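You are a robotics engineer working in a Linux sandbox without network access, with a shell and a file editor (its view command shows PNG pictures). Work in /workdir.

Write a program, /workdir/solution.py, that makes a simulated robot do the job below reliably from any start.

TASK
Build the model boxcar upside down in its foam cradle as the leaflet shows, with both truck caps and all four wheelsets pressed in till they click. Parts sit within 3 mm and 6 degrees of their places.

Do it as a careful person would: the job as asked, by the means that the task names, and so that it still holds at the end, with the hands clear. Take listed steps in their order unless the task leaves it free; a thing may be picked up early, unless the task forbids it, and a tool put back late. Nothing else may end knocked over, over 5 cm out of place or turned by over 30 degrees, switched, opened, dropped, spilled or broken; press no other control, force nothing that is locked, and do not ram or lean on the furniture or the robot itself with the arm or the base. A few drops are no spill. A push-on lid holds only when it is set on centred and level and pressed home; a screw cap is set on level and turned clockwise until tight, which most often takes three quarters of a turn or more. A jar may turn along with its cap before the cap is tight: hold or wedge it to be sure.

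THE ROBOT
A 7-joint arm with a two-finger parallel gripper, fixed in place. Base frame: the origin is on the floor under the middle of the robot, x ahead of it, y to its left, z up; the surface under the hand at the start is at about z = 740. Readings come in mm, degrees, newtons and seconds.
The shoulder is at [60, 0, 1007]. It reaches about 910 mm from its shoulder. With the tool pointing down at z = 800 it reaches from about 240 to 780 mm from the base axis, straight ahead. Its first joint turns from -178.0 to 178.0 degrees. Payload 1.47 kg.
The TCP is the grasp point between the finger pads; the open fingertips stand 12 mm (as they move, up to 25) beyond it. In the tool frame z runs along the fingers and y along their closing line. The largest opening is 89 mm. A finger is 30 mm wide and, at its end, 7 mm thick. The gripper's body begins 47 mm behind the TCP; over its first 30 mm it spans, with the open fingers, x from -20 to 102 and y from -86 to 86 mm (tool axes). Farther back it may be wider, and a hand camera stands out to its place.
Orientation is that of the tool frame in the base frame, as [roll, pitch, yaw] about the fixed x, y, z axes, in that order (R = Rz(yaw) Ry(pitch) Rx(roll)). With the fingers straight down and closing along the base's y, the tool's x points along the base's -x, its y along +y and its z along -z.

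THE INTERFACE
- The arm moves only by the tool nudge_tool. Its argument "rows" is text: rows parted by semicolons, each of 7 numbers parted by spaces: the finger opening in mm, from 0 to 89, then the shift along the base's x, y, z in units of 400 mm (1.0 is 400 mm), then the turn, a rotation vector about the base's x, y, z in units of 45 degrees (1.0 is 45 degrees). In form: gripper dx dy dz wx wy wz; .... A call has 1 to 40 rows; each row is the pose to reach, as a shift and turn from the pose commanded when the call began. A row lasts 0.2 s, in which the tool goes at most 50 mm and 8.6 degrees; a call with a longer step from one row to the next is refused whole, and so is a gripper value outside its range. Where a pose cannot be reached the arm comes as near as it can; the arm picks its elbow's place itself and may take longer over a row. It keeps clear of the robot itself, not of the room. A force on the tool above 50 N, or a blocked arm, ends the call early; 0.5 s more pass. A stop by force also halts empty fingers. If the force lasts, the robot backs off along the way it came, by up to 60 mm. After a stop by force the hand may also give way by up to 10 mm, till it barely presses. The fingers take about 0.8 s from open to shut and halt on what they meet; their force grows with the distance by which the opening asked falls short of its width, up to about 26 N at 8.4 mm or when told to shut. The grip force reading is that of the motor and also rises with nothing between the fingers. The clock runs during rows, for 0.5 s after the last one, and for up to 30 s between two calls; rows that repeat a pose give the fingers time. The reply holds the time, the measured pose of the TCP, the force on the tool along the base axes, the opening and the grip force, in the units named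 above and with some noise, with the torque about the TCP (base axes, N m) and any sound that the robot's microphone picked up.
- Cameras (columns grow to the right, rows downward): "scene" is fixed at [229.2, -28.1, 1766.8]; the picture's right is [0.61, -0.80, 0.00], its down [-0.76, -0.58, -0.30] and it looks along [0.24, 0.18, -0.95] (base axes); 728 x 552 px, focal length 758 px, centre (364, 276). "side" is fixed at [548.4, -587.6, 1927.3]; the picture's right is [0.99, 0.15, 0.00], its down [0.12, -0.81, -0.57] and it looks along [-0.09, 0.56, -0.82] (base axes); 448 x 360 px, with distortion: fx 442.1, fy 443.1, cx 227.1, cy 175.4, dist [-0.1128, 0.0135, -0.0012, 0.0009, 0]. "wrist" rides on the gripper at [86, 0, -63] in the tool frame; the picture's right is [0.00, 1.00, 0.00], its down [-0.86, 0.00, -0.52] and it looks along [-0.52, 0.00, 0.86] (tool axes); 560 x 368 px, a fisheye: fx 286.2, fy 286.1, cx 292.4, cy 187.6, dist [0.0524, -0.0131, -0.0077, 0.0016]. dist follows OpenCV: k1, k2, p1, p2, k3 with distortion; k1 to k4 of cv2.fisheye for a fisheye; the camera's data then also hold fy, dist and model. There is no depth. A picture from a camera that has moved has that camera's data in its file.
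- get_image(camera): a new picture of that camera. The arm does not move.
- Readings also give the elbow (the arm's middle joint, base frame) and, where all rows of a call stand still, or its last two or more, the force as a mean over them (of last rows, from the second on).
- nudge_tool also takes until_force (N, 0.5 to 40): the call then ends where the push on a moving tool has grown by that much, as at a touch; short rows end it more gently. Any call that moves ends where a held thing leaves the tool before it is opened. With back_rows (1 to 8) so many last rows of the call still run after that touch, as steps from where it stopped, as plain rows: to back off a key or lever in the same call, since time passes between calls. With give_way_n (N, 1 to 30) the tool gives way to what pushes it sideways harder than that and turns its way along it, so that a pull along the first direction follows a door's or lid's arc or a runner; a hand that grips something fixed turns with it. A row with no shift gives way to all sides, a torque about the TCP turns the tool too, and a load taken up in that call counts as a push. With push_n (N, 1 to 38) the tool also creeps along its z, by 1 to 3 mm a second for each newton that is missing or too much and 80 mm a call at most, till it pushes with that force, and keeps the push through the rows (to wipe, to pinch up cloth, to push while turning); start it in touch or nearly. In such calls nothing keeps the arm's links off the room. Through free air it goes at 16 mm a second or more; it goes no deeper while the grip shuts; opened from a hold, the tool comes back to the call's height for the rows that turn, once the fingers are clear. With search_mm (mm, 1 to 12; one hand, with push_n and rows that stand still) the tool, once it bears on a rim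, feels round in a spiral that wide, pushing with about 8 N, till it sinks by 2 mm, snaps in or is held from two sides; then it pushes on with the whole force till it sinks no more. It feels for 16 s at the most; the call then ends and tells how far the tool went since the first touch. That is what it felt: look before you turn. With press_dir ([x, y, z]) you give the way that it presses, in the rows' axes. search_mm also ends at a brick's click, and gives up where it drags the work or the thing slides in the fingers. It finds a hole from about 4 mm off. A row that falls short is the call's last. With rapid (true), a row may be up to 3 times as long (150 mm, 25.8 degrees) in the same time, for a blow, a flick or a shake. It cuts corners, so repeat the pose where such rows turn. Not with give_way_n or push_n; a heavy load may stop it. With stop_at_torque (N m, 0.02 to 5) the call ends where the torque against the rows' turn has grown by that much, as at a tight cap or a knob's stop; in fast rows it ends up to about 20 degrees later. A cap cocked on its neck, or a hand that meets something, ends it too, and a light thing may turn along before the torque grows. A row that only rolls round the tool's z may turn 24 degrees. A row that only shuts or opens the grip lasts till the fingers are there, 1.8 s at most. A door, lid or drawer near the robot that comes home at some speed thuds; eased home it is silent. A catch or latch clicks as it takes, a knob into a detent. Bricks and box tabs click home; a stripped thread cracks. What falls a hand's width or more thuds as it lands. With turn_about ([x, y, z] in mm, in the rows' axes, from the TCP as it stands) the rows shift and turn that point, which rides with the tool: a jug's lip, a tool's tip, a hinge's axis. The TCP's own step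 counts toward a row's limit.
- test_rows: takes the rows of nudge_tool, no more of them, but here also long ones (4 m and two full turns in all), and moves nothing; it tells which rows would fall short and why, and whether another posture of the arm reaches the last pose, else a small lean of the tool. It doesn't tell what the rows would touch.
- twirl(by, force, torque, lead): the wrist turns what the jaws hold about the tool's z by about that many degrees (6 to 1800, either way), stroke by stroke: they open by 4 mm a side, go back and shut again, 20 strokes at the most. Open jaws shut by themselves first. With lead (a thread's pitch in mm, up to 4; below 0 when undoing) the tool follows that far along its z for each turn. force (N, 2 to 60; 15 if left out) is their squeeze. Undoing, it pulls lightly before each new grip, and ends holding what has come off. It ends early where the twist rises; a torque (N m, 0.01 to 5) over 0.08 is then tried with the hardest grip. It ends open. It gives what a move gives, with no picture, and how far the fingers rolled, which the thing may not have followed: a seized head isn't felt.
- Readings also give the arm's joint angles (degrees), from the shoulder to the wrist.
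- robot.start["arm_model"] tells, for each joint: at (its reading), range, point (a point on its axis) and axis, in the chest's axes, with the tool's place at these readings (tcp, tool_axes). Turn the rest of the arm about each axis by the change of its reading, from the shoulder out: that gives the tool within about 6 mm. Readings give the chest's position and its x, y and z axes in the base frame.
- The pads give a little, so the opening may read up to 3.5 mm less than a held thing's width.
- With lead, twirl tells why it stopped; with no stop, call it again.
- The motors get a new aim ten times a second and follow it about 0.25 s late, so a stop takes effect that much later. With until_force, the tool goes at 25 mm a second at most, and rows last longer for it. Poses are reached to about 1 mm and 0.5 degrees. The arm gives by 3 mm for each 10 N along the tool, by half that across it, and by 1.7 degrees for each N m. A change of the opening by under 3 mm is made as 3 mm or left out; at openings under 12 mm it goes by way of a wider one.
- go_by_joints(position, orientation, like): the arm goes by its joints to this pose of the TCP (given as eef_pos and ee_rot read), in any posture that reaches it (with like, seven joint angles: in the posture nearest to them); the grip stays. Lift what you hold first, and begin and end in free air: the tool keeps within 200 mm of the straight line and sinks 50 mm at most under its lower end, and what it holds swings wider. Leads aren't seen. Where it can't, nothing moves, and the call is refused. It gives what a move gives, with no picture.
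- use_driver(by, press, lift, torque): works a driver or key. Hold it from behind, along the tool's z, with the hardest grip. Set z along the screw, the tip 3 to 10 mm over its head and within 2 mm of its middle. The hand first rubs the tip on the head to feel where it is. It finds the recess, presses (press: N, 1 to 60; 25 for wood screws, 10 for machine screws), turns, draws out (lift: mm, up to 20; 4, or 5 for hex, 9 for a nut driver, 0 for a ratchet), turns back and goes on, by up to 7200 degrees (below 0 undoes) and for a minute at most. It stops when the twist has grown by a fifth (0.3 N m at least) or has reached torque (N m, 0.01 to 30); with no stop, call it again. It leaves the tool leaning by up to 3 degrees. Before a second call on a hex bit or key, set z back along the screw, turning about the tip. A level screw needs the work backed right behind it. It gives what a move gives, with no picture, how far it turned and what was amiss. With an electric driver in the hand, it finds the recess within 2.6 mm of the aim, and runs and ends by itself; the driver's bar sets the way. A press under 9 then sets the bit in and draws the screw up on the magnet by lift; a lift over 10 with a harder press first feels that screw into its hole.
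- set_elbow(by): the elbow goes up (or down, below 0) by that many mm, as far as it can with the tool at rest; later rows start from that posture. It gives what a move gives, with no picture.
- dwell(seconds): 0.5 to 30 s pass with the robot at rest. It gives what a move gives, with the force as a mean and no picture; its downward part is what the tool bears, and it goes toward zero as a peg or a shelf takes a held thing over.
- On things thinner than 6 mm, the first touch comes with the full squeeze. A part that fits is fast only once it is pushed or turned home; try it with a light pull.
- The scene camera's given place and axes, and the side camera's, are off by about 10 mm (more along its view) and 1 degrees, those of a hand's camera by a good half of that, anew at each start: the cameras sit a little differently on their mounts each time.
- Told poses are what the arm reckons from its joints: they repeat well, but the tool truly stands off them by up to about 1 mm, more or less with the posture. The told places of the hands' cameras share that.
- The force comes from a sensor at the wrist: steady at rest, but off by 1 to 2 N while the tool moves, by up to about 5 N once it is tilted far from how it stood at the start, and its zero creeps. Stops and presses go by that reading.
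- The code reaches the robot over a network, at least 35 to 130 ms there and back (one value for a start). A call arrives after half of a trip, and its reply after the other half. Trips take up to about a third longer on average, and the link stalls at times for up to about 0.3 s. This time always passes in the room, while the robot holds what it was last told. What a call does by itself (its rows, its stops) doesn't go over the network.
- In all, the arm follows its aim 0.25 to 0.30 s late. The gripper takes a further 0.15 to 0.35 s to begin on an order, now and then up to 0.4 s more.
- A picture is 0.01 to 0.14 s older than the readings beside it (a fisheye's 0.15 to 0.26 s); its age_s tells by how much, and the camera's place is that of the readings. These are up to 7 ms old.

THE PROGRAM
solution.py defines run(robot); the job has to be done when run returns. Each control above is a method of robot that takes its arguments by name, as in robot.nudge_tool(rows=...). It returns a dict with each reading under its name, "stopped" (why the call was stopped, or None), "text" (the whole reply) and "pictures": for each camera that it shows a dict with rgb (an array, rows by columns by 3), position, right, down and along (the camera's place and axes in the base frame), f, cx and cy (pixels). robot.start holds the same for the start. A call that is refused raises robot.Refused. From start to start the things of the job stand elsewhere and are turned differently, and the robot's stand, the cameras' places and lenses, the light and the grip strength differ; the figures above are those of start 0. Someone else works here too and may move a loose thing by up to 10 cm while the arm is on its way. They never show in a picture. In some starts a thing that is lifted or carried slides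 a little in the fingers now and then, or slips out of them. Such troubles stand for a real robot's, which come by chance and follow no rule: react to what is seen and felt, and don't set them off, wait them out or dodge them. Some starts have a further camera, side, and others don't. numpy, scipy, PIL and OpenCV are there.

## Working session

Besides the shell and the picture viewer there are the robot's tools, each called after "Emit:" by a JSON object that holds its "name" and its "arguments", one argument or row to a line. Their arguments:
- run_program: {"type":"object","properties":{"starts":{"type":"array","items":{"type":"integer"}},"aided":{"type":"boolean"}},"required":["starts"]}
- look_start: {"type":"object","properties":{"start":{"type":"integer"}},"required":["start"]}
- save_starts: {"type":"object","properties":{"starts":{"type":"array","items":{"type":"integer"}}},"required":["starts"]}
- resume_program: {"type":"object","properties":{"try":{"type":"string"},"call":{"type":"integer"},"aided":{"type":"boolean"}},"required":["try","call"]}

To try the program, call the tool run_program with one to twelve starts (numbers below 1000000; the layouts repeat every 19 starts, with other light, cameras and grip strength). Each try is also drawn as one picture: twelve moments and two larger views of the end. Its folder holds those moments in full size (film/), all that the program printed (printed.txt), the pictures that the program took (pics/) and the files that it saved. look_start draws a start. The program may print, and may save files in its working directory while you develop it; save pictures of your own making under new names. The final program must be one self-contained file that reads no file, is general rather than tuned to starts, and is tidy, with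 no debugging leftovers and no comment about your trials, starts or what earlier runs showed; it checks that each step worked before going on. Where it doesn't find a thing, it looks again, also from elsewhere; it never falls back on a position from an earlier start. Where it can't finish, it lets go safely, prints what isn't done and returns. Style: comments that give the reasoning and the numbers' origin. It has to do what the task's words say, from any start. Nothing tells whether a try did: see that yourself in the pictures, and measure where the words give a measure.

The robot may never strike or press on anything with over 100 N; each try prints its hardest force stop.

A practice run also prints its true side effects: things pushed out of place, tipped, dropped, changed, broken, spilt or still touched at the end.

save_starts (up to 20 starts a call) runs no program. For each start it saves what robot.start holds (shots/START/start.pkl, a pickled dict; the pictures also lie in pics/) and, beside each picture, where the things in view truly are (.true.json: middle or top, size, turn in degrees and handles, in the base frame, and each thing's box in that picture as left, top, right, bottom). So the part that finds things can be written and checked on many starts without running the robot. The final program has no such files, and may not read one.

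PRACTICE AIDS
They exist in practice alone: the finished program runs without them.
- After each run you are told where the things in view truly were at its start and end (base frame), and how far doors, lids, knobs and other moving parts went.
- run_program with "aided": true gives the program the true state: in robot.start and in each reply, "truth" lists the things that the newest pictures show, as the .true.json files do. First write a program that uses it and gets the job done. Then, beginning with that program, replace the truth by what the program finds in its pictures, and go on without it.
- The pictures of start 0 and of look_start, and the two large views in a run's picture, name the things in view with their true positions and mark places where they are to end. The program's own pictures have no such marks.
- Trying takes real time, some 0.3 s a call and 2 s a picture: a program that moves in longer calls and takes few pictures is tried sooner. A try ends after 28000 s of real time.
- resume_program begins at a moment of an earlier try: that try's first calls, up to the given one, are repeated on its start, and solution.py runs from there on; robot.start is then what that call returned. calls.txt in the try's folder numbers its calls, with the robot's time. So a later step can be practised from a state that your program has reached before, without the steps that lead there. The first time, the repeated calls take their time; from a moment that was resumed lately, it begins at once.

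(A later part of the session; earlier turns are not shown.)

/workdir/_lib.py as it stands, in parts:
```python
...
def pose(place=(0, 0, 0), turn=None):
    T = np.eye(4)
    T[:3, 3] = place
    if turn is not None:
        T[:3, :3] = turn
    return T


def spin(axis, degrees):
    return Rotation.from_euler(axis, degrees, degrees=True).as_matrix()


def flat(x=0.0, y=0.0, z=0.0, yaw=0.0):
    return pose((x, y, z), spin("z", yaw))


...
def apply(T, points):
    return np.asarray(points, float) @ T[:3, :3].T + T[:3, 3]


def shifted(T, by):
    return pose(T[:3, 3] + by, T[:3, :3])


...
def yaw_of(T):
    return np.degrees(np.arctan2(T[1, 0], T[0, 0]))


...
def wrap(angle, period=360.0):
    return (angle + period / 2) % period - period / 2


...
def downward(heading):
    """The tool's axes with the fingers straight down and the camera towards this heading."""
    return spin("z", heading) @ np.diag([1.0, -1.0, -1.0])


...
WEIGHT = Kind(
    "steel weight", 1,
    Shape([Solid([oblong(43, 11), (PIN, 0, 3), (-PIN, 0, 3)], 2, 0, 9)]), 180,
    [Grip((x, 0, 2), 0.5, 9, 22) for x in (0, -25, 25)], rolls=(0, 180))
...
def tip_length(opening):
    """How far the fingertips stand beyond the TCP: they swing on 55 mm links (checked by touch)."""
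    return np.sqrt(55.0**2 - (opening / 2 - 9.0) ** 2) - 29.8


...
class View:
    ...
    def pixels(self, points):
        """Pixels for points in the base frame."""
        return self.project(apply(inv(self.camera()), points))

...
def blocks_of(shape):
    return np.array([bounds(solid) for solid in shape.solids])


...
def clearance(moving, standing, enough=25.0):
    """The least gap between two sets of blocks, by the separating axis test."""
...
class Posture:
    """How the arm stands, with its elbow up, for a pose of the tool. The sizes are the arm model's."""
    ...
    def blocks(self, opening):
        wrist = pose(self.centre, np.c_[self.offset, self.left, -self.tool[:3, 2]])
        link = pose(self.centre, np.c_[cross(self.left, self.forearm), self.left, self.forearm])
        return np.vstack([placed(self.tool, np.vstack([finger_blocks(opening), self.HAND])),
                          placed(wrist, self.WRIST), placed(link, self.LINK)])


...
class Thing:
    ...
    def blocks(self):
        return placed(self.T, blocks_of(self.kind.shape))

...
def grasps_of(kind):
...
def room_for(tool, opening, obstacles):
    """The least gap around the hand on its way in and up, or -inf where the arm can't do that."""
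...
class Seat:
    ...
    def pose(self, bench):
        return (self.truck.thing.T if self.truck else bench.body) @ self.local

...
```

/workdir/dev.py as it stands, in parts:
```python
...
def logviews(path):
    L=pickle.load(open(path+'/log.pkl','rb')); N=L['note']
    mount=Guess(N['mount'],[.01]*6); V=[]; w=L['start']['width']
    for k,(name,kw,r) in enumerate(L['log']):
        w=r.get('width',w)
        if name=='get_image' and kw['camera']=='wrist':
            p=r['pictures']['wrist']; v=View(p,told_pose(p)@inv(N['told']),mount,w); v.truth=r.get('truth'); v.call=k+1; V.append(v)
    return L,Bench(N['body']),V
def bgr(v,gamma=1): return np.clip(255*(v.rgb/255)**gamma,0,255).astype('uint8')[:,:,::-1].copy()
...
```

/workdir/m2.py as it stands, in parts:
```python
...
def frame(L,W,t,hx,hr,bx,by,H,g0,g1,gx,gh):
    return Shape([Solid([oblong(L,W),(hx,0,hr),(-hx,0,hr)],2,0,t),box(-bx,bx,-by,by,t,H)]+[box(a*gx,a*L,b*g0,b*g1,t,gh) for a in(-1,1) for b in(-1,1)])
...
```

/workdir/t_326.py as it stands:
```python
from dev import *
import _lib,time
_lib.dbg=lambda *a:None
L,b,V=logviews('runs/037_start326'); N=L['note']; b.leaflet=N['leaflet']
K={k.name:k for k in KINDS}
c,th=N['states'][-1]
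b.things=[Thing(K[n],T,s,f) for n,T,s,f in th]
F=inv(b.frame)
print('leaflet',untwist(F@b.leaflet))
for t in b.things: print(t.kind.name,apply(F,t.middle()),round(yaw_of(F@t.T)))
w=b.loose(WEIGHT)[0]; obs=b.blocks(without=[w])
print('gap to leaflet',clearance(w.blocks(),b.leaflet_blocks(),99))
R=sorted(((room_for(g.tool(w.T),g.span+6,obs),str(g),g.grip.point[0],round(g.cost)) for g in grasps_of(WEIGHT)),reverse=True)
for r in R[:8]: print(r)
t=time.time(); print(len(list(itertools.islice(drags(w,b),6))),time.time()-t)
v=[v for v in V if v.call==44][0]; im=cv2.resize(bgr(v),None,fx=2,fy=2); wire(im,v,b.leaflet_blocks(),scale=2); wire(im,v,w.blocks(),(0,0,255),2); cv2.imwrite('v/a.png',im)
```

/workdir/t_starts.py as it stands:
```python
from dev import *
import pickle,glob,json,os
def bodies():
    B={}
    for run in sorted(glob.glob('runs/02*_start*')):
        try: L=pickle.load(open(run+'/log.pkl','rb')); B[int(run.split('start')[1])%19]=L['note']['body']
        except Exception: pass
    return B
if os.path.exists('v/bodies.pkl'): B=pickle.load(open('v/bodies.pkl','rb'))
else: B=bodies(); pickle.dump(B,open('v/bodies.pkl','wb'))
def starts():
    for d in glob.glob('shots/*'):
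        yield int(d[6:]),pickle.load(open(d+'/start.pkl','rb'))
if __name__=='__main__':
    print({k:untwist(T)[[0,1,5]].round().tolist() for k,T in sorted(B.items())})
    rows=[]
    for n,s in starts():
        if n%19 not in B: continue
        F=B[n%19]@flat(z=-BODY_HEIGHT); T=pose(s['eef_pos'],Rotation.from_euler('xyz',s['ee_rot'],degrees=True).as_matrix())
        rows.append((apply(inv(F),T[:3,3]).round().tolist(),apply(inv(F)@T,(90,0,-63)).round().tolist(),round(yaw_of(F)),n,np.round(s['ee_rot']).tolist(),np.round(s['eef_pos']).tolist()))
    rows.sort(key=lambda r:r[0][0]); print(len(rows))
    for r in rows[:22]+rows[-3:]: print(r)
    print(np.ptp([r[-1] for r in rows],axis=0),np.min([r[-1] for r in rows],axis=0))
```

View /workdir/v/a.png

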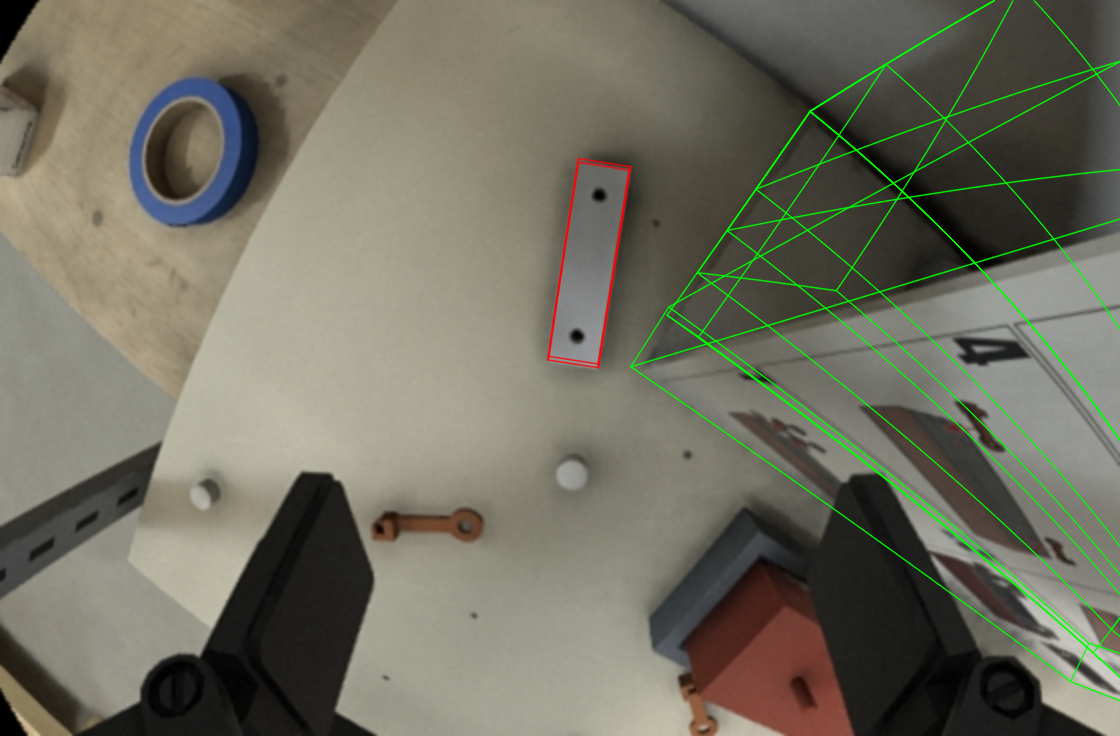

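```bash
cd /workdir && cat >> t_326.py <<'E'
thing=w; kind=WEIGHT; obstacles=obs
tops = [middle + t * max(halves[:2], key=norm) + halves[2] for middle, *halves in blocks_of(kind.shape)
            for t in (0, -0.7, 0.7) if (middle + halves[2])[2] > kind.high[2] - 0.1]
ok=[]
for (tilt, slide), top, heading in itertools.product(((0, 0), (12, 14), (-12, -14),(0, 12), (0, -12),(24, 14), (34, 14), (48, 14),(-24,-14)), tops, range(0, 360, 20)):
    tool = pose(apply(thing.T, top), downward(heading) @ spin("y", tilt)) @ flat(slide, 0, -tip_length(0))
    r=room_for(tool,0,obs)
    if r>-2: ok.append((round(r,1),tilt,slide,top[0].round(),round(wrap(heading-yaw_of(b.frame))),[round(room_for(shifted(tool,b.frame[:3,:3]@s),0,obs),1) for s in ((-30,0,0),(-20,-20,0),(0,-30,0),(-25,-45,0))]))
for o in sorted(ok,reverse=True)[:20]: print(o)
for g in grasps_of(WEIGHT):
    if g.dev[3:]==(0,0) or g.dev[3:]==(9,0):
      if g.grip.point[0]==-25:
        T=g.tool(w.T); P=Posture(T); print(g,P.sound,round(P.wind),[round(clearance(x[None],obs)) for x in P.blocks(28)])
E
python t_326.py | tail -38
```

```text
(np.float64(-1.1449798322799438), 'w22 turn 180 tilt -12 slide 12 skew -30', np.float64(-25.0), 213)
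(np.float64(-1.1449798322799438), 'w22 turn 0 tilt 12 slide -12 skew -30', np.float64(-25.0), 213)
(np.float64(-1.2015511826263037), 'w22 turn 180 tilt 0 slide 12 skew -30', np.float64(-25.0), 184)
(np.float64(-1.2015511826263037), 'w22 turn 0 tilt 0 slide -12 skew -30', np.float64(-25.0), 184)
(np.float64(-1.3638705321796465), 'w22 turn 180 tilt -12 slide 9 skew -30', np.float64(-25.0), 198)
(np.float64(-1.3638705321796465), 'w22 turn 0 tilt 12 slide -9 skew -30', np.float64(-25.0), 198)
(np.float64(-1.655724798712697), 'w22 turn 180 tilt -12 slide 5 skew -30', np.float64(-25.0), 182)
0 8.607907772064209
(np.float64(7.5), -24, -14, np.float64(0.0), -115, [np.float64(3.4), np.float64(11.6), np.float64(11.6), np.float64(8.4)])
(np.float64(7.3), -24, -14, np.float64(-30.0), -115, [np.float64(11.6), np.float64(11.6), np.float64(11.6), np.float64(11.6)])
(np.float64(4.3), -24, -14, np.float64(-30.0), -135, [np.float64(-25.7), np.float64(-15.7), np.float64(4.3), np.float64(-20.7)])
(np.float64(1.6), 0, 12, np.float64(-30.0), -95, [np.float64(8.6), np.float64(12.0), np.float64(12.0), np.float64(12.0)])
(np.float64(1.2), -12, -14, np.float64(-30.0), -95, [np.float64(8.2), np.float64(11.8), np.float64(11.8), np.float64(11.8)])
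(np.float64(0.6), 0, 12, np.float64(30.0), -175, [np.float64(12.0), np.float64(12.0), np.float64(3.0), np.float64(12.0)])
(np.float64(-0.9), 0, 12, np.float64(-30.0), -175, [np.float64(8.8), np.float64(12.0), np.float64(2.4), np.float64(12.0)])
(np.float64(-1.0), -24, -14, np.float64(30.0), -115, [np.float64(-9.7), np.float64(0.3), np.float64(11.6), np.float64(-4.7)])
(np.float64(-1.1), 24, 14, np.float64(0.0), 85, [np.float64(9.4), np.float64(11.6), -inf, -inf])
(np.float64(-1.1), -24, -14, np.float64(0.0), -95, [np.float64(9.4), np.float64(11.6), -inf, -inf])
(np.float64(-1.5), 24, 14, np.float64(30.0), 65, [np.float64(-9.7), np.float64(0.3), np.float64(-1.5), np.float64(-4.7)])
(np.float64(-1.6), 0, 12, np.float64(30.0), 165, [np.float64(3.4), np.float64(12.0), np.float64(1.9), np.float64(12.0)])
w22 turn 0 tilt 0 slide 0 skew 0 True -15 [5, 23, 25, 25, 5, 0, -5, -23, -22, -21, 11, 17, -2, 25, 25, 25]
w22 turn 180 tilt 0 slide 0 skew 0 True 165 [5, 0, -5, -23, 5, 23, 25, 25, -22, -21, 11, 17, -2, 9, 25, 25]
w22 turn 0 tilt 12 slide 0 skew 0 True -21 [4, 21, 25, 25, 4, 0, -5, -13, -12, -13, 12, 25, 19, 25, 25, 25]
w22 turn 0 tilt -12 slide 0 skew 0 True -12 [4, 21, 25, 25, 4, 1, -4, -22, -22, -21, 8, 17, -2, 25, 19, 25]
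w22 turn 180 tilt 12 slide 0 skew 0 True 168 [4, 1, -4, -22, 4, 21, 25, 25, -22, -21, 12, 19, -2, -14, 19, 25]
w22 turn 180 tilt -12 slide 0 skew 0 True 159 [4, 0, -5, -13, 4, 21, 25, 25, -12, -13, 21, 18, 19, 25, 25, 25]
w22 turn 0 tilt 0 slide 9 skew 0 True -14 [5, 23, 25, 25, 5, 2, -5, -23, -22, -21, 13, 17, -2, 25, 25, 25]
w22 turn 180 tilt 0 slide 9 skew 0 True 165 [5, 0, -5, -16, 5, 23, 25, 25, -19, -21, 16, 17, -2, 17, 25, 25]
w22 turn 0 tilt 12 slide 9 skew 0 True -20 [4, 21, 25, 25, 4, 1, -5, -20, -20, -20, 12, 25, 12, 25, 25, 25]
w22 turn 180 tilt 12 slide 9 skew 0 True 168 [4, 1, -5, -23, 4, 21, 25, 25, -22, -21, 12, 17, -2, -15, 25, 25]
w22 turn 0 tilt 24 slide 9 skew 0 False -42 [4, 20, 25, 25, 4, 0, -5, -10, -5, 0, 13, 25, 25, 25, 25, 25]
w22 turn 180 tilt 24 slide 9 skew 0 False 168 [4, 1, -4, -21, 4, 20, 25, 25, -22, -20, 12, 24, -42, -7, 8, -14]
w22 turn 0 tilt -12 slide 9 skew 0 True -12 [4, 21, 25, 25, 4, 4, -1, -18, -22, -20, 0, 18, -3, 25, 11, 21]
w22 turn 180 tilt -12 slide 9 skew 0 True 159 [4, 0, -4, -5, 4, 21, 25, 25, -4, -6, 25, 18, 25, 25, 25, 25]
w22 turn 0 tilt 34 slide 9 skew 0 False -132 [4, 19, 25, 25, 4, 0, -4, -2, 6, 17, 14, 25, 25, 25, 25, 25]
w22 turn 180 tilt 34 slide 9 skew 0 False 168 [4, 2, -2, -17, 4, 19, 25, 25, -17, -19, 13, 12, -82, 0, -32, -33]
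w22 turn 0 tilt 43 slide 9 skew 0 False -123 [4, 17, 25, 25, 4, 0, 1, 4, 14, 25, 17, 25, 25, 25, 25, 25]
w22 turn 180 tilt 43 slide 9 skew 0 False 168 [4, 2, 1, -13, 4, 17, 25, 25, -13, -20, 14, 2, -114, -21, -69, -53]
```

```bash
cd /workdir && cat t_grasp.py t_moved.py; ls shots | wc -l
```

```text
from lay import *
def why(t,b):
    obs=b.blocks(without=[t]); best=[]
    for g in grasps_of(t.kind):
        best.append((room_for(g.tool(t.T),g.span+6,obs),g))
    r,g=max(best,key=lambda x:x[0]); tool=g.tool(t.T)
    H=Posture(tool).blocks(g.span+6)
    C=np.array([[clearance(H[i:i+1],obs[j:j+1]) for j in range(len(obs))] for i in range(len(H))])
    i,j=np.unravel_index(C.argmin(),C.shape)
    return 'NONE %s %s yaw %d r %d room %.1f hand %d obst %d'%(t.kind.name,apply(inv(b.frame),t.middle())[:2].round(),wrap(yaw_of(t.T)-yaw_of(b.frame)),norm((t.middle()-SHOULDER)[:2]),r,i,j)
def full():
    from cases import truth_of
    ref=pickle.load(open('v/ref.pkl','rb')); B=layouts(); out={}
    for s in range(19):
        b=Bench(ref[s][0]); b.leaflet=[x.leaflet for k,x in B.items() if k%19==s and x.leaflet is not None][0]; b.things=truth_of(s); out[s]=b
    return out
if __name__=='__main__':
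  for s,b in full().items():
    out=[];t0=time.time(); n=len(b.things)
    for kind in (WEIGHT,UNDERFRAME,COUPLER,TRUCK,CAP,WHEELSET):
        while any(t.kind is kind and not t.fitted for t in b.things):
            R=[(ranked_grasps(t,b),t) for t in b.things if t.kind is kind and not t.fitted]
            G,t=min(R,key=lambda x:x[0][0][0] if x[0] else 1e9)
            if not G: out.append(why(t,b))
            elif G[0][0]>25:
                g=G[0][1]; out.append('%s %s o%d c%d'%(t.kind.name[-7:],str(g).replace('turn ','').replace('tilt ','t').replace('slide ','s').replace('skew ','k'),G[0][2]-g.span,G[0][0]))
            b.things.remove(t)
        for T in {WEIGHT:[flat()],UNDERFRAME:[flat()],TRUCK:[flat(80,0,7),flat(-80,0,7)],COUPLER:[flat(80,0,3.7),flat(-80,0,3.7,180)]}.get(kind,[]): b.things.append(Thing(kind,b.body@T,fitted=True))
    print(s,n,round(time.time()-t0,1),'; '.join(out))
from t_starts import *
from cases import truth_of
rng=np.random.default_rng(int(sys.argv[1])); order=[WEIGHT,UNDERFRAME,COUPLER,TRUCK,CAP,WHEELSET]
LF={}
for run in sorted(glob.glob('runs/0[23][124]_start*')):
    try: N=pickle.load(open(run+'/log.pkl','rb'))['note']; LF[int(run.split('start')[1])%19]=N['leaflet']
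    except Exception: pass
TR={s:truth_of(s) for s in LF}; stats={}
for k in range(int(sys.argv[2])):
    s=rng.choice(list(LF)); b=Bench(B[s]); b.leaflet=LF[s]
    things=[]
    for t in TR[s]:
        if not any(t.overlaps(o) for o in things): things.append(Thing(t.kind,t.T))
    t=things[rng.integers(len(things))]
    b.things=[o for o in things if order.index(o.kind)>=order.index(t.kind)]
    for _ in range(50):
        a=rng.uniform(0,6.28); r=rng.uniform(40,100); T=shifted(t.T,(r*np.cos(a),r*np.sin(a),0))@pose(t.kind.middle)@flat(yaw=rng.uniform(-90,90))@pose(-t.kind.middle)
        u=Thing(t.kind,T)
        if clearance(u.blocks(),b.blocks(without=[t])[1:])>-1 and b.over_table(apply(T,t.kind.shape.corners),2).all(): break
    else: continue
    t.T=T; G=ranked_grasps(t,b); what='fits' if G and G[0][1].fits else 'regrasp' if G else 'drag' if next(drags(t,b),None) else 'none'
    stats[what]=stats.get(what,0)+1
    if what=='none': print(s,t.kind.name,apply(inv(b.frame),t.middle())[:2].round(),round(wrap(yaw_of(T)-yaw_of(b.frame),180)),'reach',round(norm((t.middle()-SHOULDER)[:2])),flush=True)
print(stats)
139
```

```bash
cd /workdir && awk '$1>=296' runs/037_start323/dev.txt | grep -v " measure \| off \| final " | cut -c1-190 | head -120
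```

```text
297 approach truck cap w14 turn 90 tilt 0 slide 0 skew 0 moved [ 0.44 -0.01 -0.   -0.   -0.   -3.47] agree 0.77 True
300 down False 0.16
301 shut 14.0 14
304 LOST truck cap [  15.78 -139.98   71.56]
308 search truck cap [  16.45 -140.2 ] [0.72]
317 examine truck cap [-10. -77.   5.] -> [-10. -78.   7.] askew 178 [0.56, 0.3] 0.74
320 approach truck cap pinch w14 tilt 0 incline -1 cost 168 rel 167
323 down False -0.5
324 shut 13.6 13.958470391450078
328 set down [   8.41 -122.08   32.91] lean 20 -> 180 False -0.1 13.6
340 examine truck cap [  -0. -119.    5.] -> [   0. -120.    7.] askew 178 [0.54, 0.26] 0.71
343 approach truck cap pinch w14 tilt 0 incline -1 cost 168 rel 167
346 down False -0.43
347 shut 14.0 13.919005286609377
351 set down [  38.9  -119.3    31.28] lean 60 -> 90 False 0.3 14.0
363 examine truck cap [  30. -119.    7.] -> [  16. -110.    7.] askew 179 [0.64, 0.4] 0.8
366 approach truck cap pinch w14 tilt 0 incline -1 cost 168 rel 167
369 down False 0.12
370 shut 13.6 13.999632146751424
374 set down [  20.33 -119.8    28.11] lean 7 -> 180 True 2.2 13.6
386 examine truck cap [  30. -119.    5.] -> [  29. -120.    7.] askew 180 [0.67, 0.41] 0.81
390 approach truck cap pinch w14 tilt 0 incline -0 cost 168 rel 167
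393 down False -0.35
394 shut 14.0 13.99979433030353
398 set down [  20.97 -115.46   28.1 ] lean 7 -> 180 True 1.5 14.0
411 examine truck cap [  30. -119.    5.] -> [  29. -119.    7.] askew 180 [0.67, 0.4] 0.77
414 approach truck cap pinch w14 tilt 0 incline -0 cost 167 rel 167
417 down False 0.37
418 shut 14.0 13.882186840117981
422 set down [  39.45 -121.34   28.08] lean 7 -> 180 True 1.7 14.0
434 examine truck cap [  30. -119.    5.] -> [  31. -119.    7.] askew 177 [0.5, 0.26] 0.71
437 approach truck cap pinch w14 tilt 0 incline 0 cost 168 rel 167
440 down False -0.39
441 shut 14.0 13.988725334512083
445 set down [  40.47 -120.5    35.13] lean 63 -> 90 False 0.1 14.0
458 examine truck cap [  30. -119.    7.] -> [  28. -123.    7.] askew 75 [0.24, -0.05] 0.64
469 examine truck cap [  28. -123.    7.] -> [  28. -123.    7.] askew 76 [0.3, -0.01] 0.66
473 approach truck cap pinch w14 tilt 33 incline -0 cost 19 rel 5
476 down True -0.27
478 shut 14.0 13.948234220598806
482 set down [  34.99 -121.88   28.49] lean 0 -> 0 True 0.2 14.0
494 examine truck cap [  30. -119.    5.] -> [  24. -120.    8.] askew 34 [0.1, 0.03] 0.6
504 examine truck cap [  24. -120.    8.] -> [  23. -119.    8.] askew 80 [0.21, -0.06] 0.66
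507 approach truck cap pinch w14 tilt 0 incline -0 cost 21 rel 21
510 down False 0.08
511 shut 14.0 13.897166093053329
515 set down [  -3.14 -117.4    31.36] lean 35 -> 0 False 0.3 14.0
527 examine truck cap [  -0. -119.    5.] -> [  -5. -114.    8.] askew 98 [0.28, -0.02] 0.65
537 examine truck cap [  -5. -114.    8.] -> [  -6. -114.    8.] askew 79 [0.27, 0.01] 0.65
541 approach truck cap pinch w14 tilt 0 incline -0 cost 21 rel 20
544 down False -0.03
545 shut 14.0 13.960946445890045
549 set down [ -33.16 -117.65   31.36] lean 35 -> 0 False 0.2 14.0
561 examine truck cap [ -30. -119.    5.] -> [ -42. -114.    9.] askew 70 [0.2, -0.05] 0.55
572 examine truck cap [ -42. -114.    9.] -> [ -42. -113.    8.] askew 75 [0.27, -0.02] 0.64
575 approach truck cap pinch w14 tilt 0 incline -0 cost 20 rel 20
578 down False 0.52
579 shut 14.0 13.964796655558416
583 set down [-62.73 -87.72  31.36] lean 35 -> 0 True 0.6 14.0
595 examine truck cap [-60. -89.   5.] -> [-69. -85.   6.] askew 26 [0.13, 0.03] 0.62
605 examine truck cap [-69. -85.   6.] -> [-69. -85.   9.] askew 79 [0.23, -0.05] 0.64
608 approach truck cap pinch w14 tilt 18 incline -0 cost 39 rel 30
611 down False -0.2
612 shut 13.2 13.998863919396626
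616 set down [246.78  -7.58  27.45] lean 56 -> 0 False 0.6 13.2
630 examine truck cap [240.   1.   5.] -> [224.  23.   7.] askew 179 [0.67, 0.4] 0.77
633 approach truck cap pinch w14 tilt 48 incline -1 cost 164 rel 143
636 down False -0.69
637 shut 13.2 13.994588633338822
642 set down [257.18  32.15  29.19] lean 14 -> 90 True 1.0 13.2
656 examine truck cap [270.  31.   7.] -> [268.  33.   8.] askew 84 [0.32, 0.01] 0.68
659 approach truck cap pinch w14 tilt 0 incline 0 cost 24 rel 22
662 down False 0.16
663 shut 14.0 13.89579322884697
667 set down [270.13  32.08  29.81] lean 42 -> 0 True 0.9 14.0
681 examine truck cap [270.  31.   5.] -> [270.  31.   6.] flat 0 [0.45, 0.44] 0.75
684 approach truck cap w14 turn 150 tilt 0 slide 0 skew 0 moved [  0.43  -0.65  -0.52  -0.     0.   162.22] agree 0.78 True
687 down False 0.36
688 shut 14.0 14
700 sunk truck cap at the right end 0.57
706 check truck cap at the right end slack [ 1.41  0.24 -0.07 -0.12] body 0.92 truck [(-0.2, 0.74)] [ 0.06 -0.33  1.43 -0.1   0.29 -0.  ] 0.96
712 press truck cap at the right end 2.0 9.5 ['snap'] 0.7
721 approach wheelset w37.4 turn 0 tilt 0 slide 0 skew 0 moved [-0.36 -0.66  0.01  0.31 -0.04 -0.06] agree 0.79 True
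724 down False 0.13
725 shut 37.2 37.4
741 sunk wheelset at the left end 4.17
748 sunk wheelset at the left end 2.63
758 sunk wheelset at the left end 2.75
771 sunk wheelset at the left end -0.33
777 check wheelset at the left end slack [ 1.7  -0.08 -0.08  0.01] body 0.88 truck [(-1.4, 0.8)] [-0.13  0.49  0.83  0.57  0.   -0.59] 0.74
786 press wheelset at the left end -0.2 14.0 ['snap'] -2.2
795 approach wheelset w37.4 turn 0 tilt 0 slide 0 skew 0 moved [-1.04 -0.25  0.    0.27 -0.03 -1.05] agree 0.72 True
798 down False 0.02
799 shut 36.8 37.4
802 LOST wheelset [ -82.58 -141.54   72.46]
806 search wheelset [ -82.34 -141.23] [0.75]
814 approach wheelset w37.4 turn 0 tilt 0 slide 0 skew 0 moved [-0.35  0.1  -0.    0.12 -0.01 -0.45] agree 0.67 True
817 down False 0.43
818 shut 37.2 37.4
830 sunk wheelset at the left end -0.74
836 check wheelset at the left end slack [ 1.21 -0.71  0.   -0.09] body 0.88 truck [(-1.4, 0.79)] [ 0.15  0.36  0.7   0.31 -0.   -0.69] 0.68
845 press wheelset at the left end 0.1 14.0 ['snap'] -1.8
854 approach wheelset w37.4 turn 0 tilt 0 slide 0 skew 0 moved [-0.15  0.08  0.    1.56 -0.01 -1.49] agree 0.73 True
857 down False -0.28
858 shut 37.2 37.4
867 sunk wheelset at the right end -0.04
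873 check wheelset at the right end slack [ 0.33  1.01 -0.01 -0.12] body 0.90 truck [(0.3, 0.72)] [-0.32  0.5   0.26  1.   -0.01 -1.35] 0.7
883 press wheelset at the right end -0.0 15.5 ['snap'] -1.8
892 approach wheelset w37.4 turn 0 tilt 12 slide 0 skew 0 moved [-1.14 -0.6   0.01  0.85  0.   -0.83] agree 0.75 True
895 down False -0.04
896 shut 37.2 37.4
899 LOST wheelset [249.43 -86.14  71.46]
903 search wheelset [249.68 -85.8 ] [0.7]
911 approach wheelset w37.4 turn 0 tilt 0 slide 0 skew 0 moved [-1.09 -0.14  0.    1.42 -0.01 -1.5 ] agree 0.72 True
914 down False 0.06
915 shut 37.2 37.4
924 sunk wheelset at the right end -0.25
930 check wheelset at the right end slack [-0.    1.1  -0.04 -0.02] body 0.90 truck [(-0.1, 0.74)] [ 0.01  0.14  0.39  0.77 -0.   -0.52] 0.7
940 press wheelset at the right end 0.1 15.5 ['snap'] -1.8
953 square 0.0 48.0
```

```bash
cd /workdir && cat src/i_stray.py; cat > t_323.py <<'E'
from dev import *
L,b,V=logviews('runs/037_start323')
P={458:(28,-123),469:(28,-123),494:(24,-120),504:(23,-119),527:(-5,-114),537:(-6,-114),561:(-42,-114),595:(-69,-85),630:(224,23),656:(268,33)}
rows=[]
for c,p in P.items():
    vs=[v for v in V if v.call<=c][-3:]; row=[]
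    for v in vs:
        u=v.pixels(apply(b.frame,(*p,6))); im=cv2.getRectSubPix(bgr(v),(60,60),tuple(map(float,u))); im=cv2.resize(im,None,fx=3,fy=3,interpolation=cv2.INTER_CUBIC)
        cv2.putText(im,str(v.call),(2,14),0,.5,(0,0,255)); row.append(im)
    rows.append(np.vstack(row))
cv2.imwrite('v/a.png',np.hstack(rows))
E
python t_323.py
```

```text
# ---------------------------------------------------------------- finding a part that lies any way up

FOAM = Shape([box(-125, 125, -39, 39, 0, 29)])
PAINTED = Shape([box(-114, 114, -28, 28, 29, BODY_HEIGHT)])


def grown(mask, cells):
    return cv2.dilate(mask.astype(np.uint8), np.ones((2 * cells + 1,) * 2)) > 0


def strangeness(plan, bench):
    """0 where the plan has the colour of what is known to be there, 1 where it has another."""
    eye = plan.view.camera()[:3, 3]
    layers = [(FOAM, bench.frame), (PAINTED, bench.frame)]
    layers += [(t.kind.shape, t.T) for t in sorted(bench.things, key=lambda t: t.middle()[2]) if t.score > 0.5]
    rays, front = unit(plan.points - eye), np.where(plan.shown & bench.over_table(plan.points, 3), 0, -1)
    for k, (shape, T) in enumerate(layers, 1):
        corners = unit(apply(T, shape.corners) - eye)
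        axis = unit(corners.mean(0))
        mask = plan.framed & (rays @ axis > (corners @ axis).min())
        mask[mask] = shape.hides(apply(inv(T), eye + 900 * rays[mask]), apply(inv(T), eye))
        front[mask] = k
    strange = (front >= 0).astype(np.float32)
    for k in np.unique(front[front >= 0]):
        usual, near = np.median(plan.tints[front == k], axis=0), grown(front == k, 2)
        light, red, blue = (plan.tints[near] - usual).T
        # Shadows and side faces are darker by up to a half, and a little paler.
        odd = np.max([ramp(light, 0.15, 0.3), ramp(-light, 0.6, 0.9),
                      ramp(np.hypot(red, blue) - 0.25 * norm(usual[1:]), 0.05, 0.11)], axis=0)
        strange[near] = np.minimum(strange[near], odd * (k == 0 or layers[k - 1][0] is not WHEELSET.shape))
    return cv2.medianBlur(strange, 3)


def votes_for(kind, plan, bench):
    """For a part speaks its own colour in a strange place; against it, a known thing of another colour."""
    strange = strangeness(plan, bench)
    alike = np.maximum(plan.maps[kind], strange * (kind is WHEELSET))
    votes = plan.framed * (strange * alike - (1 - alike) * (1 - 0.7 * strange))
    # A patch that is much wider than the part is something else.
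    around = cv2.GaussianBlur(np.maximum(votes, 0), (0, 0), 16 if kind is UNDERFRAME else 6)
    return (votes - 2 * np.maximum(around - 0.55, 0)).astype(np.float32)


def hints(kind, plan, bench):
    """Where a picture shows something of this kind's colour that isn't known: (strength, point)."""
    votes = cv2.GaussianBlur(np.maximum(votes_for(kind, plan, bench), 0), (0, 0), 3 + kind.high[0] / 15)
    eye, blocks = plan.view.camera()[:3, 3], bench.blocks()
    votes *= bench.over_table(plan.points, -5)
    for _ in range(4):
        at = np.unravel_index(votes.argmax(), votes.shape)
        # It lies where its line of sight first meets something.
        ray = np.linspace(eye, plan.points[at], 60)
        yield votes[at], ray[max(30, (~hidden(ray, eye, blocks)).sum() - 1)]
        votes[norm(plan.points - plan.points[at]) < 20 + kind.high[0]] = 0


class Hunt:
    """The search for a part's pose near a point, in pictures from several sides. It works on poses of the middle."""

    def __init__(self, kind, near, views, bench):
        self.kind, self.near, self.bench, self.plans = kind, near, bench, [Plan(view, bench) for view in views]
        self.votes = [votes_for(kind, plan, bench) for plan in self.plans]
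        self.rows = kind.shape.rows[RANDOM.permutation(len(kind.shape.rows))[:120]] - [kind.middle, *np.zeros((3, 3))]
        self.inner = self.rows[:, 0] - 0.8 * (self.rows[:, 2] + self.rows[:, 3])
        self.radii = np.sqrt((self.inner**2).mean(0).sum() - (self.inner**2).mean(0))  # about its three axes
        # The votes that the part's edges could win in plain sight.
        plain = Guess(pose(near - kind.middle), np.ones(6))
        self.full = max(30, sum(Sighting(view, kind.shape, plain).outline().share.sum() for view in views))

    def colour(self, points, votes):
        """The mean vote of the pictures on these points."""
        total = 0
        for plan, vote in zip(self.plans, votes):
            eye, corner = plan.view.camera()[:3, 3], plan.points[0, 0]
            rays = (points - eye) @ spin("z", plan.yaw)
            cells = (rays * ((corner - eye)[2] / rays[..., 2:]) + (eye - corner) @ spin("z", plan.yaw)) / plan.STEP
            total = total + cv2.remap(vote, cells[..., :2].astype(np.float32), None, cv2.INTER_LINEAR)
        return total / len(votes) - 0.3 * np.clip(self.bench.level - points[..., 2], 0, 5)

    def edges(self, poses):
        """How well the part's edges lie on edges of the pictures, in each of these poses."""
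        total = 0
        for plan in self.plans:
            T = inv(plan.view.camera()) @ poses
            rows = np.einsum("nij,mkj->knmi", T[:, :3, :3], self.rows, optimize=True)
            points = rows[0] + T[:, None, :3, 3]
            uv = plan.view.project(points)
            normals = unit(plan.view.project(points + 0.1 * rows[1]) - uv)[..., ::-1] * [1, -1]
            faces = ((rows[2:] * points).sum(-1) < 0).sum(0)
            tensor = cv2.remap(plan.view.tensor, uv.astype(np.float32), None, cv2.INTER_LINEAR)
            total = total + (sharpness(tensor, normals, 20) ** 2 * np.choose(faces, (0, 1, 0.5))).mean(1)
        return total / len(self.plans)

    def merit(self, poses, votes, sharp):
        points = np.swapaxes(poses[:, :3, :3] @ self.inner[:120 if sharp else 60].T, 1, 2) + poses[:, None, :3, 3]
        return self.colour(points, votes).mean(1) + (2 * self.edges(poses) if sharp else 0)

    def climb(self, poses, steps, blur, sharp):
        """Tries random moves of these sizes (mm) on each pose, and keeps what gains. The best come first."""
        votes = [cv2.GaussianBlur(vote, (0, 0), blur) for vote in self.votes]
        merits = self.merit(poses, votes, sharp)
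        for step in steps:
            moves = RANDOM.normal(size=(len(poses), 6)) * (RANDOM.random((len(poses), 6)) < 0.5)
            tried = poses @ twists(moves * step * np.r_[1, 1, 1, np.degrees(1 / self.radii)])
            gains = self.merit(tried, votes, sharp) - merits
            poses[gains > 0], merits = tried[gains > 0], merits + np.maximum(gains, 0)
        return poses[np.argsort(-merits)]

    def distinct(self, poses, count, apart):
        """The first few of these poses that differ by so much."""
        spreads = poses[:, :3, :3] * self.inner.var(0) @ np.swapaxes(poses[:, :3, :3], 1, 2)
        marks = np.c_[poses[:, :3, 3], spreads.reshape(-1, 9) / self.radii.max()]
        kept, left = [], np.arange(len(poses))
        while len(left) and len(kept) < count:
            kept.append(left[0])
            left = left[norm(marks[left] - marks[left[0]]) > apart]
        return poses[kept]

    def seeds(self, count=12000):
        """Random poses with a point of the part where the pictures agree on its colour."""
        steps = np.arange(-60, 60, 3.0)
        floor = grid_of(self.near[0] + steps, self.near[1] + steps) + self.bench.level * UP
        points = np.vstack([floor + z * UP for z in np.arange(2, 100, 4.0)])
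        chances = np.clip(self.colour(points, self.votes), 0.001, 1) ** 3 * np.exp(-norm(points - self.near) / 25)
        poses = twists(np.c_[np.zeros((count, 5)), RANDOM.uniform(-180, 180, count)])
        # Most parts land about upright.
        poses[:, :3, :3] = poses[:, :3, :3] @ Rotation.from_quat(
            RANDOM.normal(size=(count, 4)) + RANDOM.choice([0, 8], (count, 1)) * [0, 0, 0, 1]).as_matrix()
        poses[:, :3, 3] = RANDOM.choice(points.reshape(-1, 3), count, p=(chances / chances.sum()).ravel())
        return poses @ twists(np.c_[-RANDOM.choice(self.inner, count), np.zeros((count, 3))])

    def leads(self):
        """The best poses of a random search, on the colours first and then on the edges."""
        poses = self.climb(self.seeds(), [], 2, False)[:1000]
        poses = self.climb(poses, np.geomspace(5, 1, 50), 1, False)
        poses = self.climb(self.distinct(poses, 150, 2), np.geomspace(2, 0.5, 40), 0.5, True)
        # A part's outline looks much the same when it is turned over or end for end.
        turns = np.array([pose(turn=turn) for turn in Rotation.create_group("O").as_matrix()])
        poses = (self.distinct(poses, 8, 3)[:, None] @ turns).reshape(-1, 4, 4)
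        poses = self.climb(poses, np.geomspace(3, 1, 30), 1, False)
        return self.climb(poses[:100], np.geomspace(2, 0.4, 70), 0.5, True)[:8]

    def judge(self, T, askew=True):
        """Fits the part from this pose to all the pictures. Returns it as a thing, with its merit."""
        kind, bench, sightings = self.kind, self.bench, []
        guess = Guess(T @ pose(-kind.middle), [3, 3, 3, 8, 8, 8] if askew else [3, 3, 0.3, 0.01, 0.01, 8])
        known = [(t.kind.shape, t.T) for t in bench.things if norm(t.middle() - T[:3, 3]) < 60 + t.kind.high[0]]
        for plan in self.plans:
            screens = [Sighting(plan.view, shape, Guess(S, np.ones(6))) for shape, S in known + [(BODY, bench.body)]]
            sightings.append(Sighting(plan.view, kind.shape, guess, screens=screens))
        fit(sightings, [guess], (3, 2, 1.5, 1.5))
        thing = Thing(kind, kind.righted(guess.T), np.mean([s.agreement() for s in sightings]))
        thing.askew, thing.sure = askew, True
        # A part has to rest on something, and can't be within anything. The blocks are right to some 5 mm.
        afloat, within = clearance(thing.blocks(), bench.blocks()), -clearance(thing.blocks(), bench.fixed_blocks())
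        thing.merit = (sum(s.evidence() for s in sightings) / self.full
                       + 0.3 * self.merit((guess.T @ pose(kind.middle))[None], self.votes, False)[0]
                       - 0.02 * max(0, afloat - 5, within - 7))
        return thing

    def find(self, expected=None):
        """The likeliest thing. An expected pose also tells between two that look alike."""
        def worth(thing):
            return thing.merit + (0 if expected is None else 0.02 * thing.T[:3, 2] @ expected[:3, 2])

        middle = pose(self.kind.middle)
        things = [] if expected is None else [self.judge(expected @ middle)]
        for _ in range(3):
            things += map(self.judge, self.leads())
            best = max(things, key=worth)
            if best.merit > 0.4:
                break
        best = max([best] + [self.judge(best.T @ middle @ pose(turn=spin(axis, 180))) for axis in "xyz"], key=worth)
        # If it lies about upright on the table, it is likeliest to lie quite so.
        height = self.bench.level + self.kind.middle[2] - self.kind.low[2]
        upright = self.judge(flat(*best.middle()[:2], height, yaw_of(best.T)), askew=False)
        self.dev = [round(t.merit, 2) for t in (best, upright)]
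        alike = lean_of(best.T) < 5 and norm(best.middle() - upright.middle()) < 3
        return upright if alike or lean_of(best.T) < 20 and upright.merit > best.merit - 0.03 else best


def examine(pilot, kind, point, expected=None):
    """Looks at a place from three sides and enters the part that lies there. Tells whether there is one."""
    bench = pilot.bench
    for first in (True, False):
        views = [pilot.look_at(point, 260 if kind is UNDERFRAME else 180, side=bench.frame[:3, :3] @ unit(np.array(side)))
                 for side in ((0, -0.5, 0.87), (0.45, 0.05, 0.87), (-0.45, 0.05, 0.87))]
        if not any(views):
            return False
        hunt = Hunt(kind, point, [view for view in views if view], bench)
        thing = hunt.find(expected)
        dbg('examine', kind.name, apply(inv(bench.frame), point).round(), '->', apply(inv(bench.frame), thing.middle()).round(), 'askew' if thing.askew else 'flat', round(lean_of(thing.T)), hunt.dev, round(thing.score, 2))
        NOTE.setdefault('hunts', []).append((len(pilot.arm.robot.log), kind.name, point, expected, thing.T, sum(map(bool, views)), [(t.kind.name, t.T, t.score, t.fitted) for t in bench.things]))
        # A part in its true pose has a merit of 0.2 to 0.7; one that is fitted to something else, up to 0.15.
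        if thing.merit < 0.16 - 0.06 * first or not bench.over_table(thing.middle(), -5):
            return False
        if thing.merit > 0.3:
            break
        point, expected = thing.middle(), thing.T
    if thing.score < 0.5:
        return False
    bench.things = [t for t in bench.things if t.score > 0.5 or not t.overlaps(thing)] + [thing]
    return True
```

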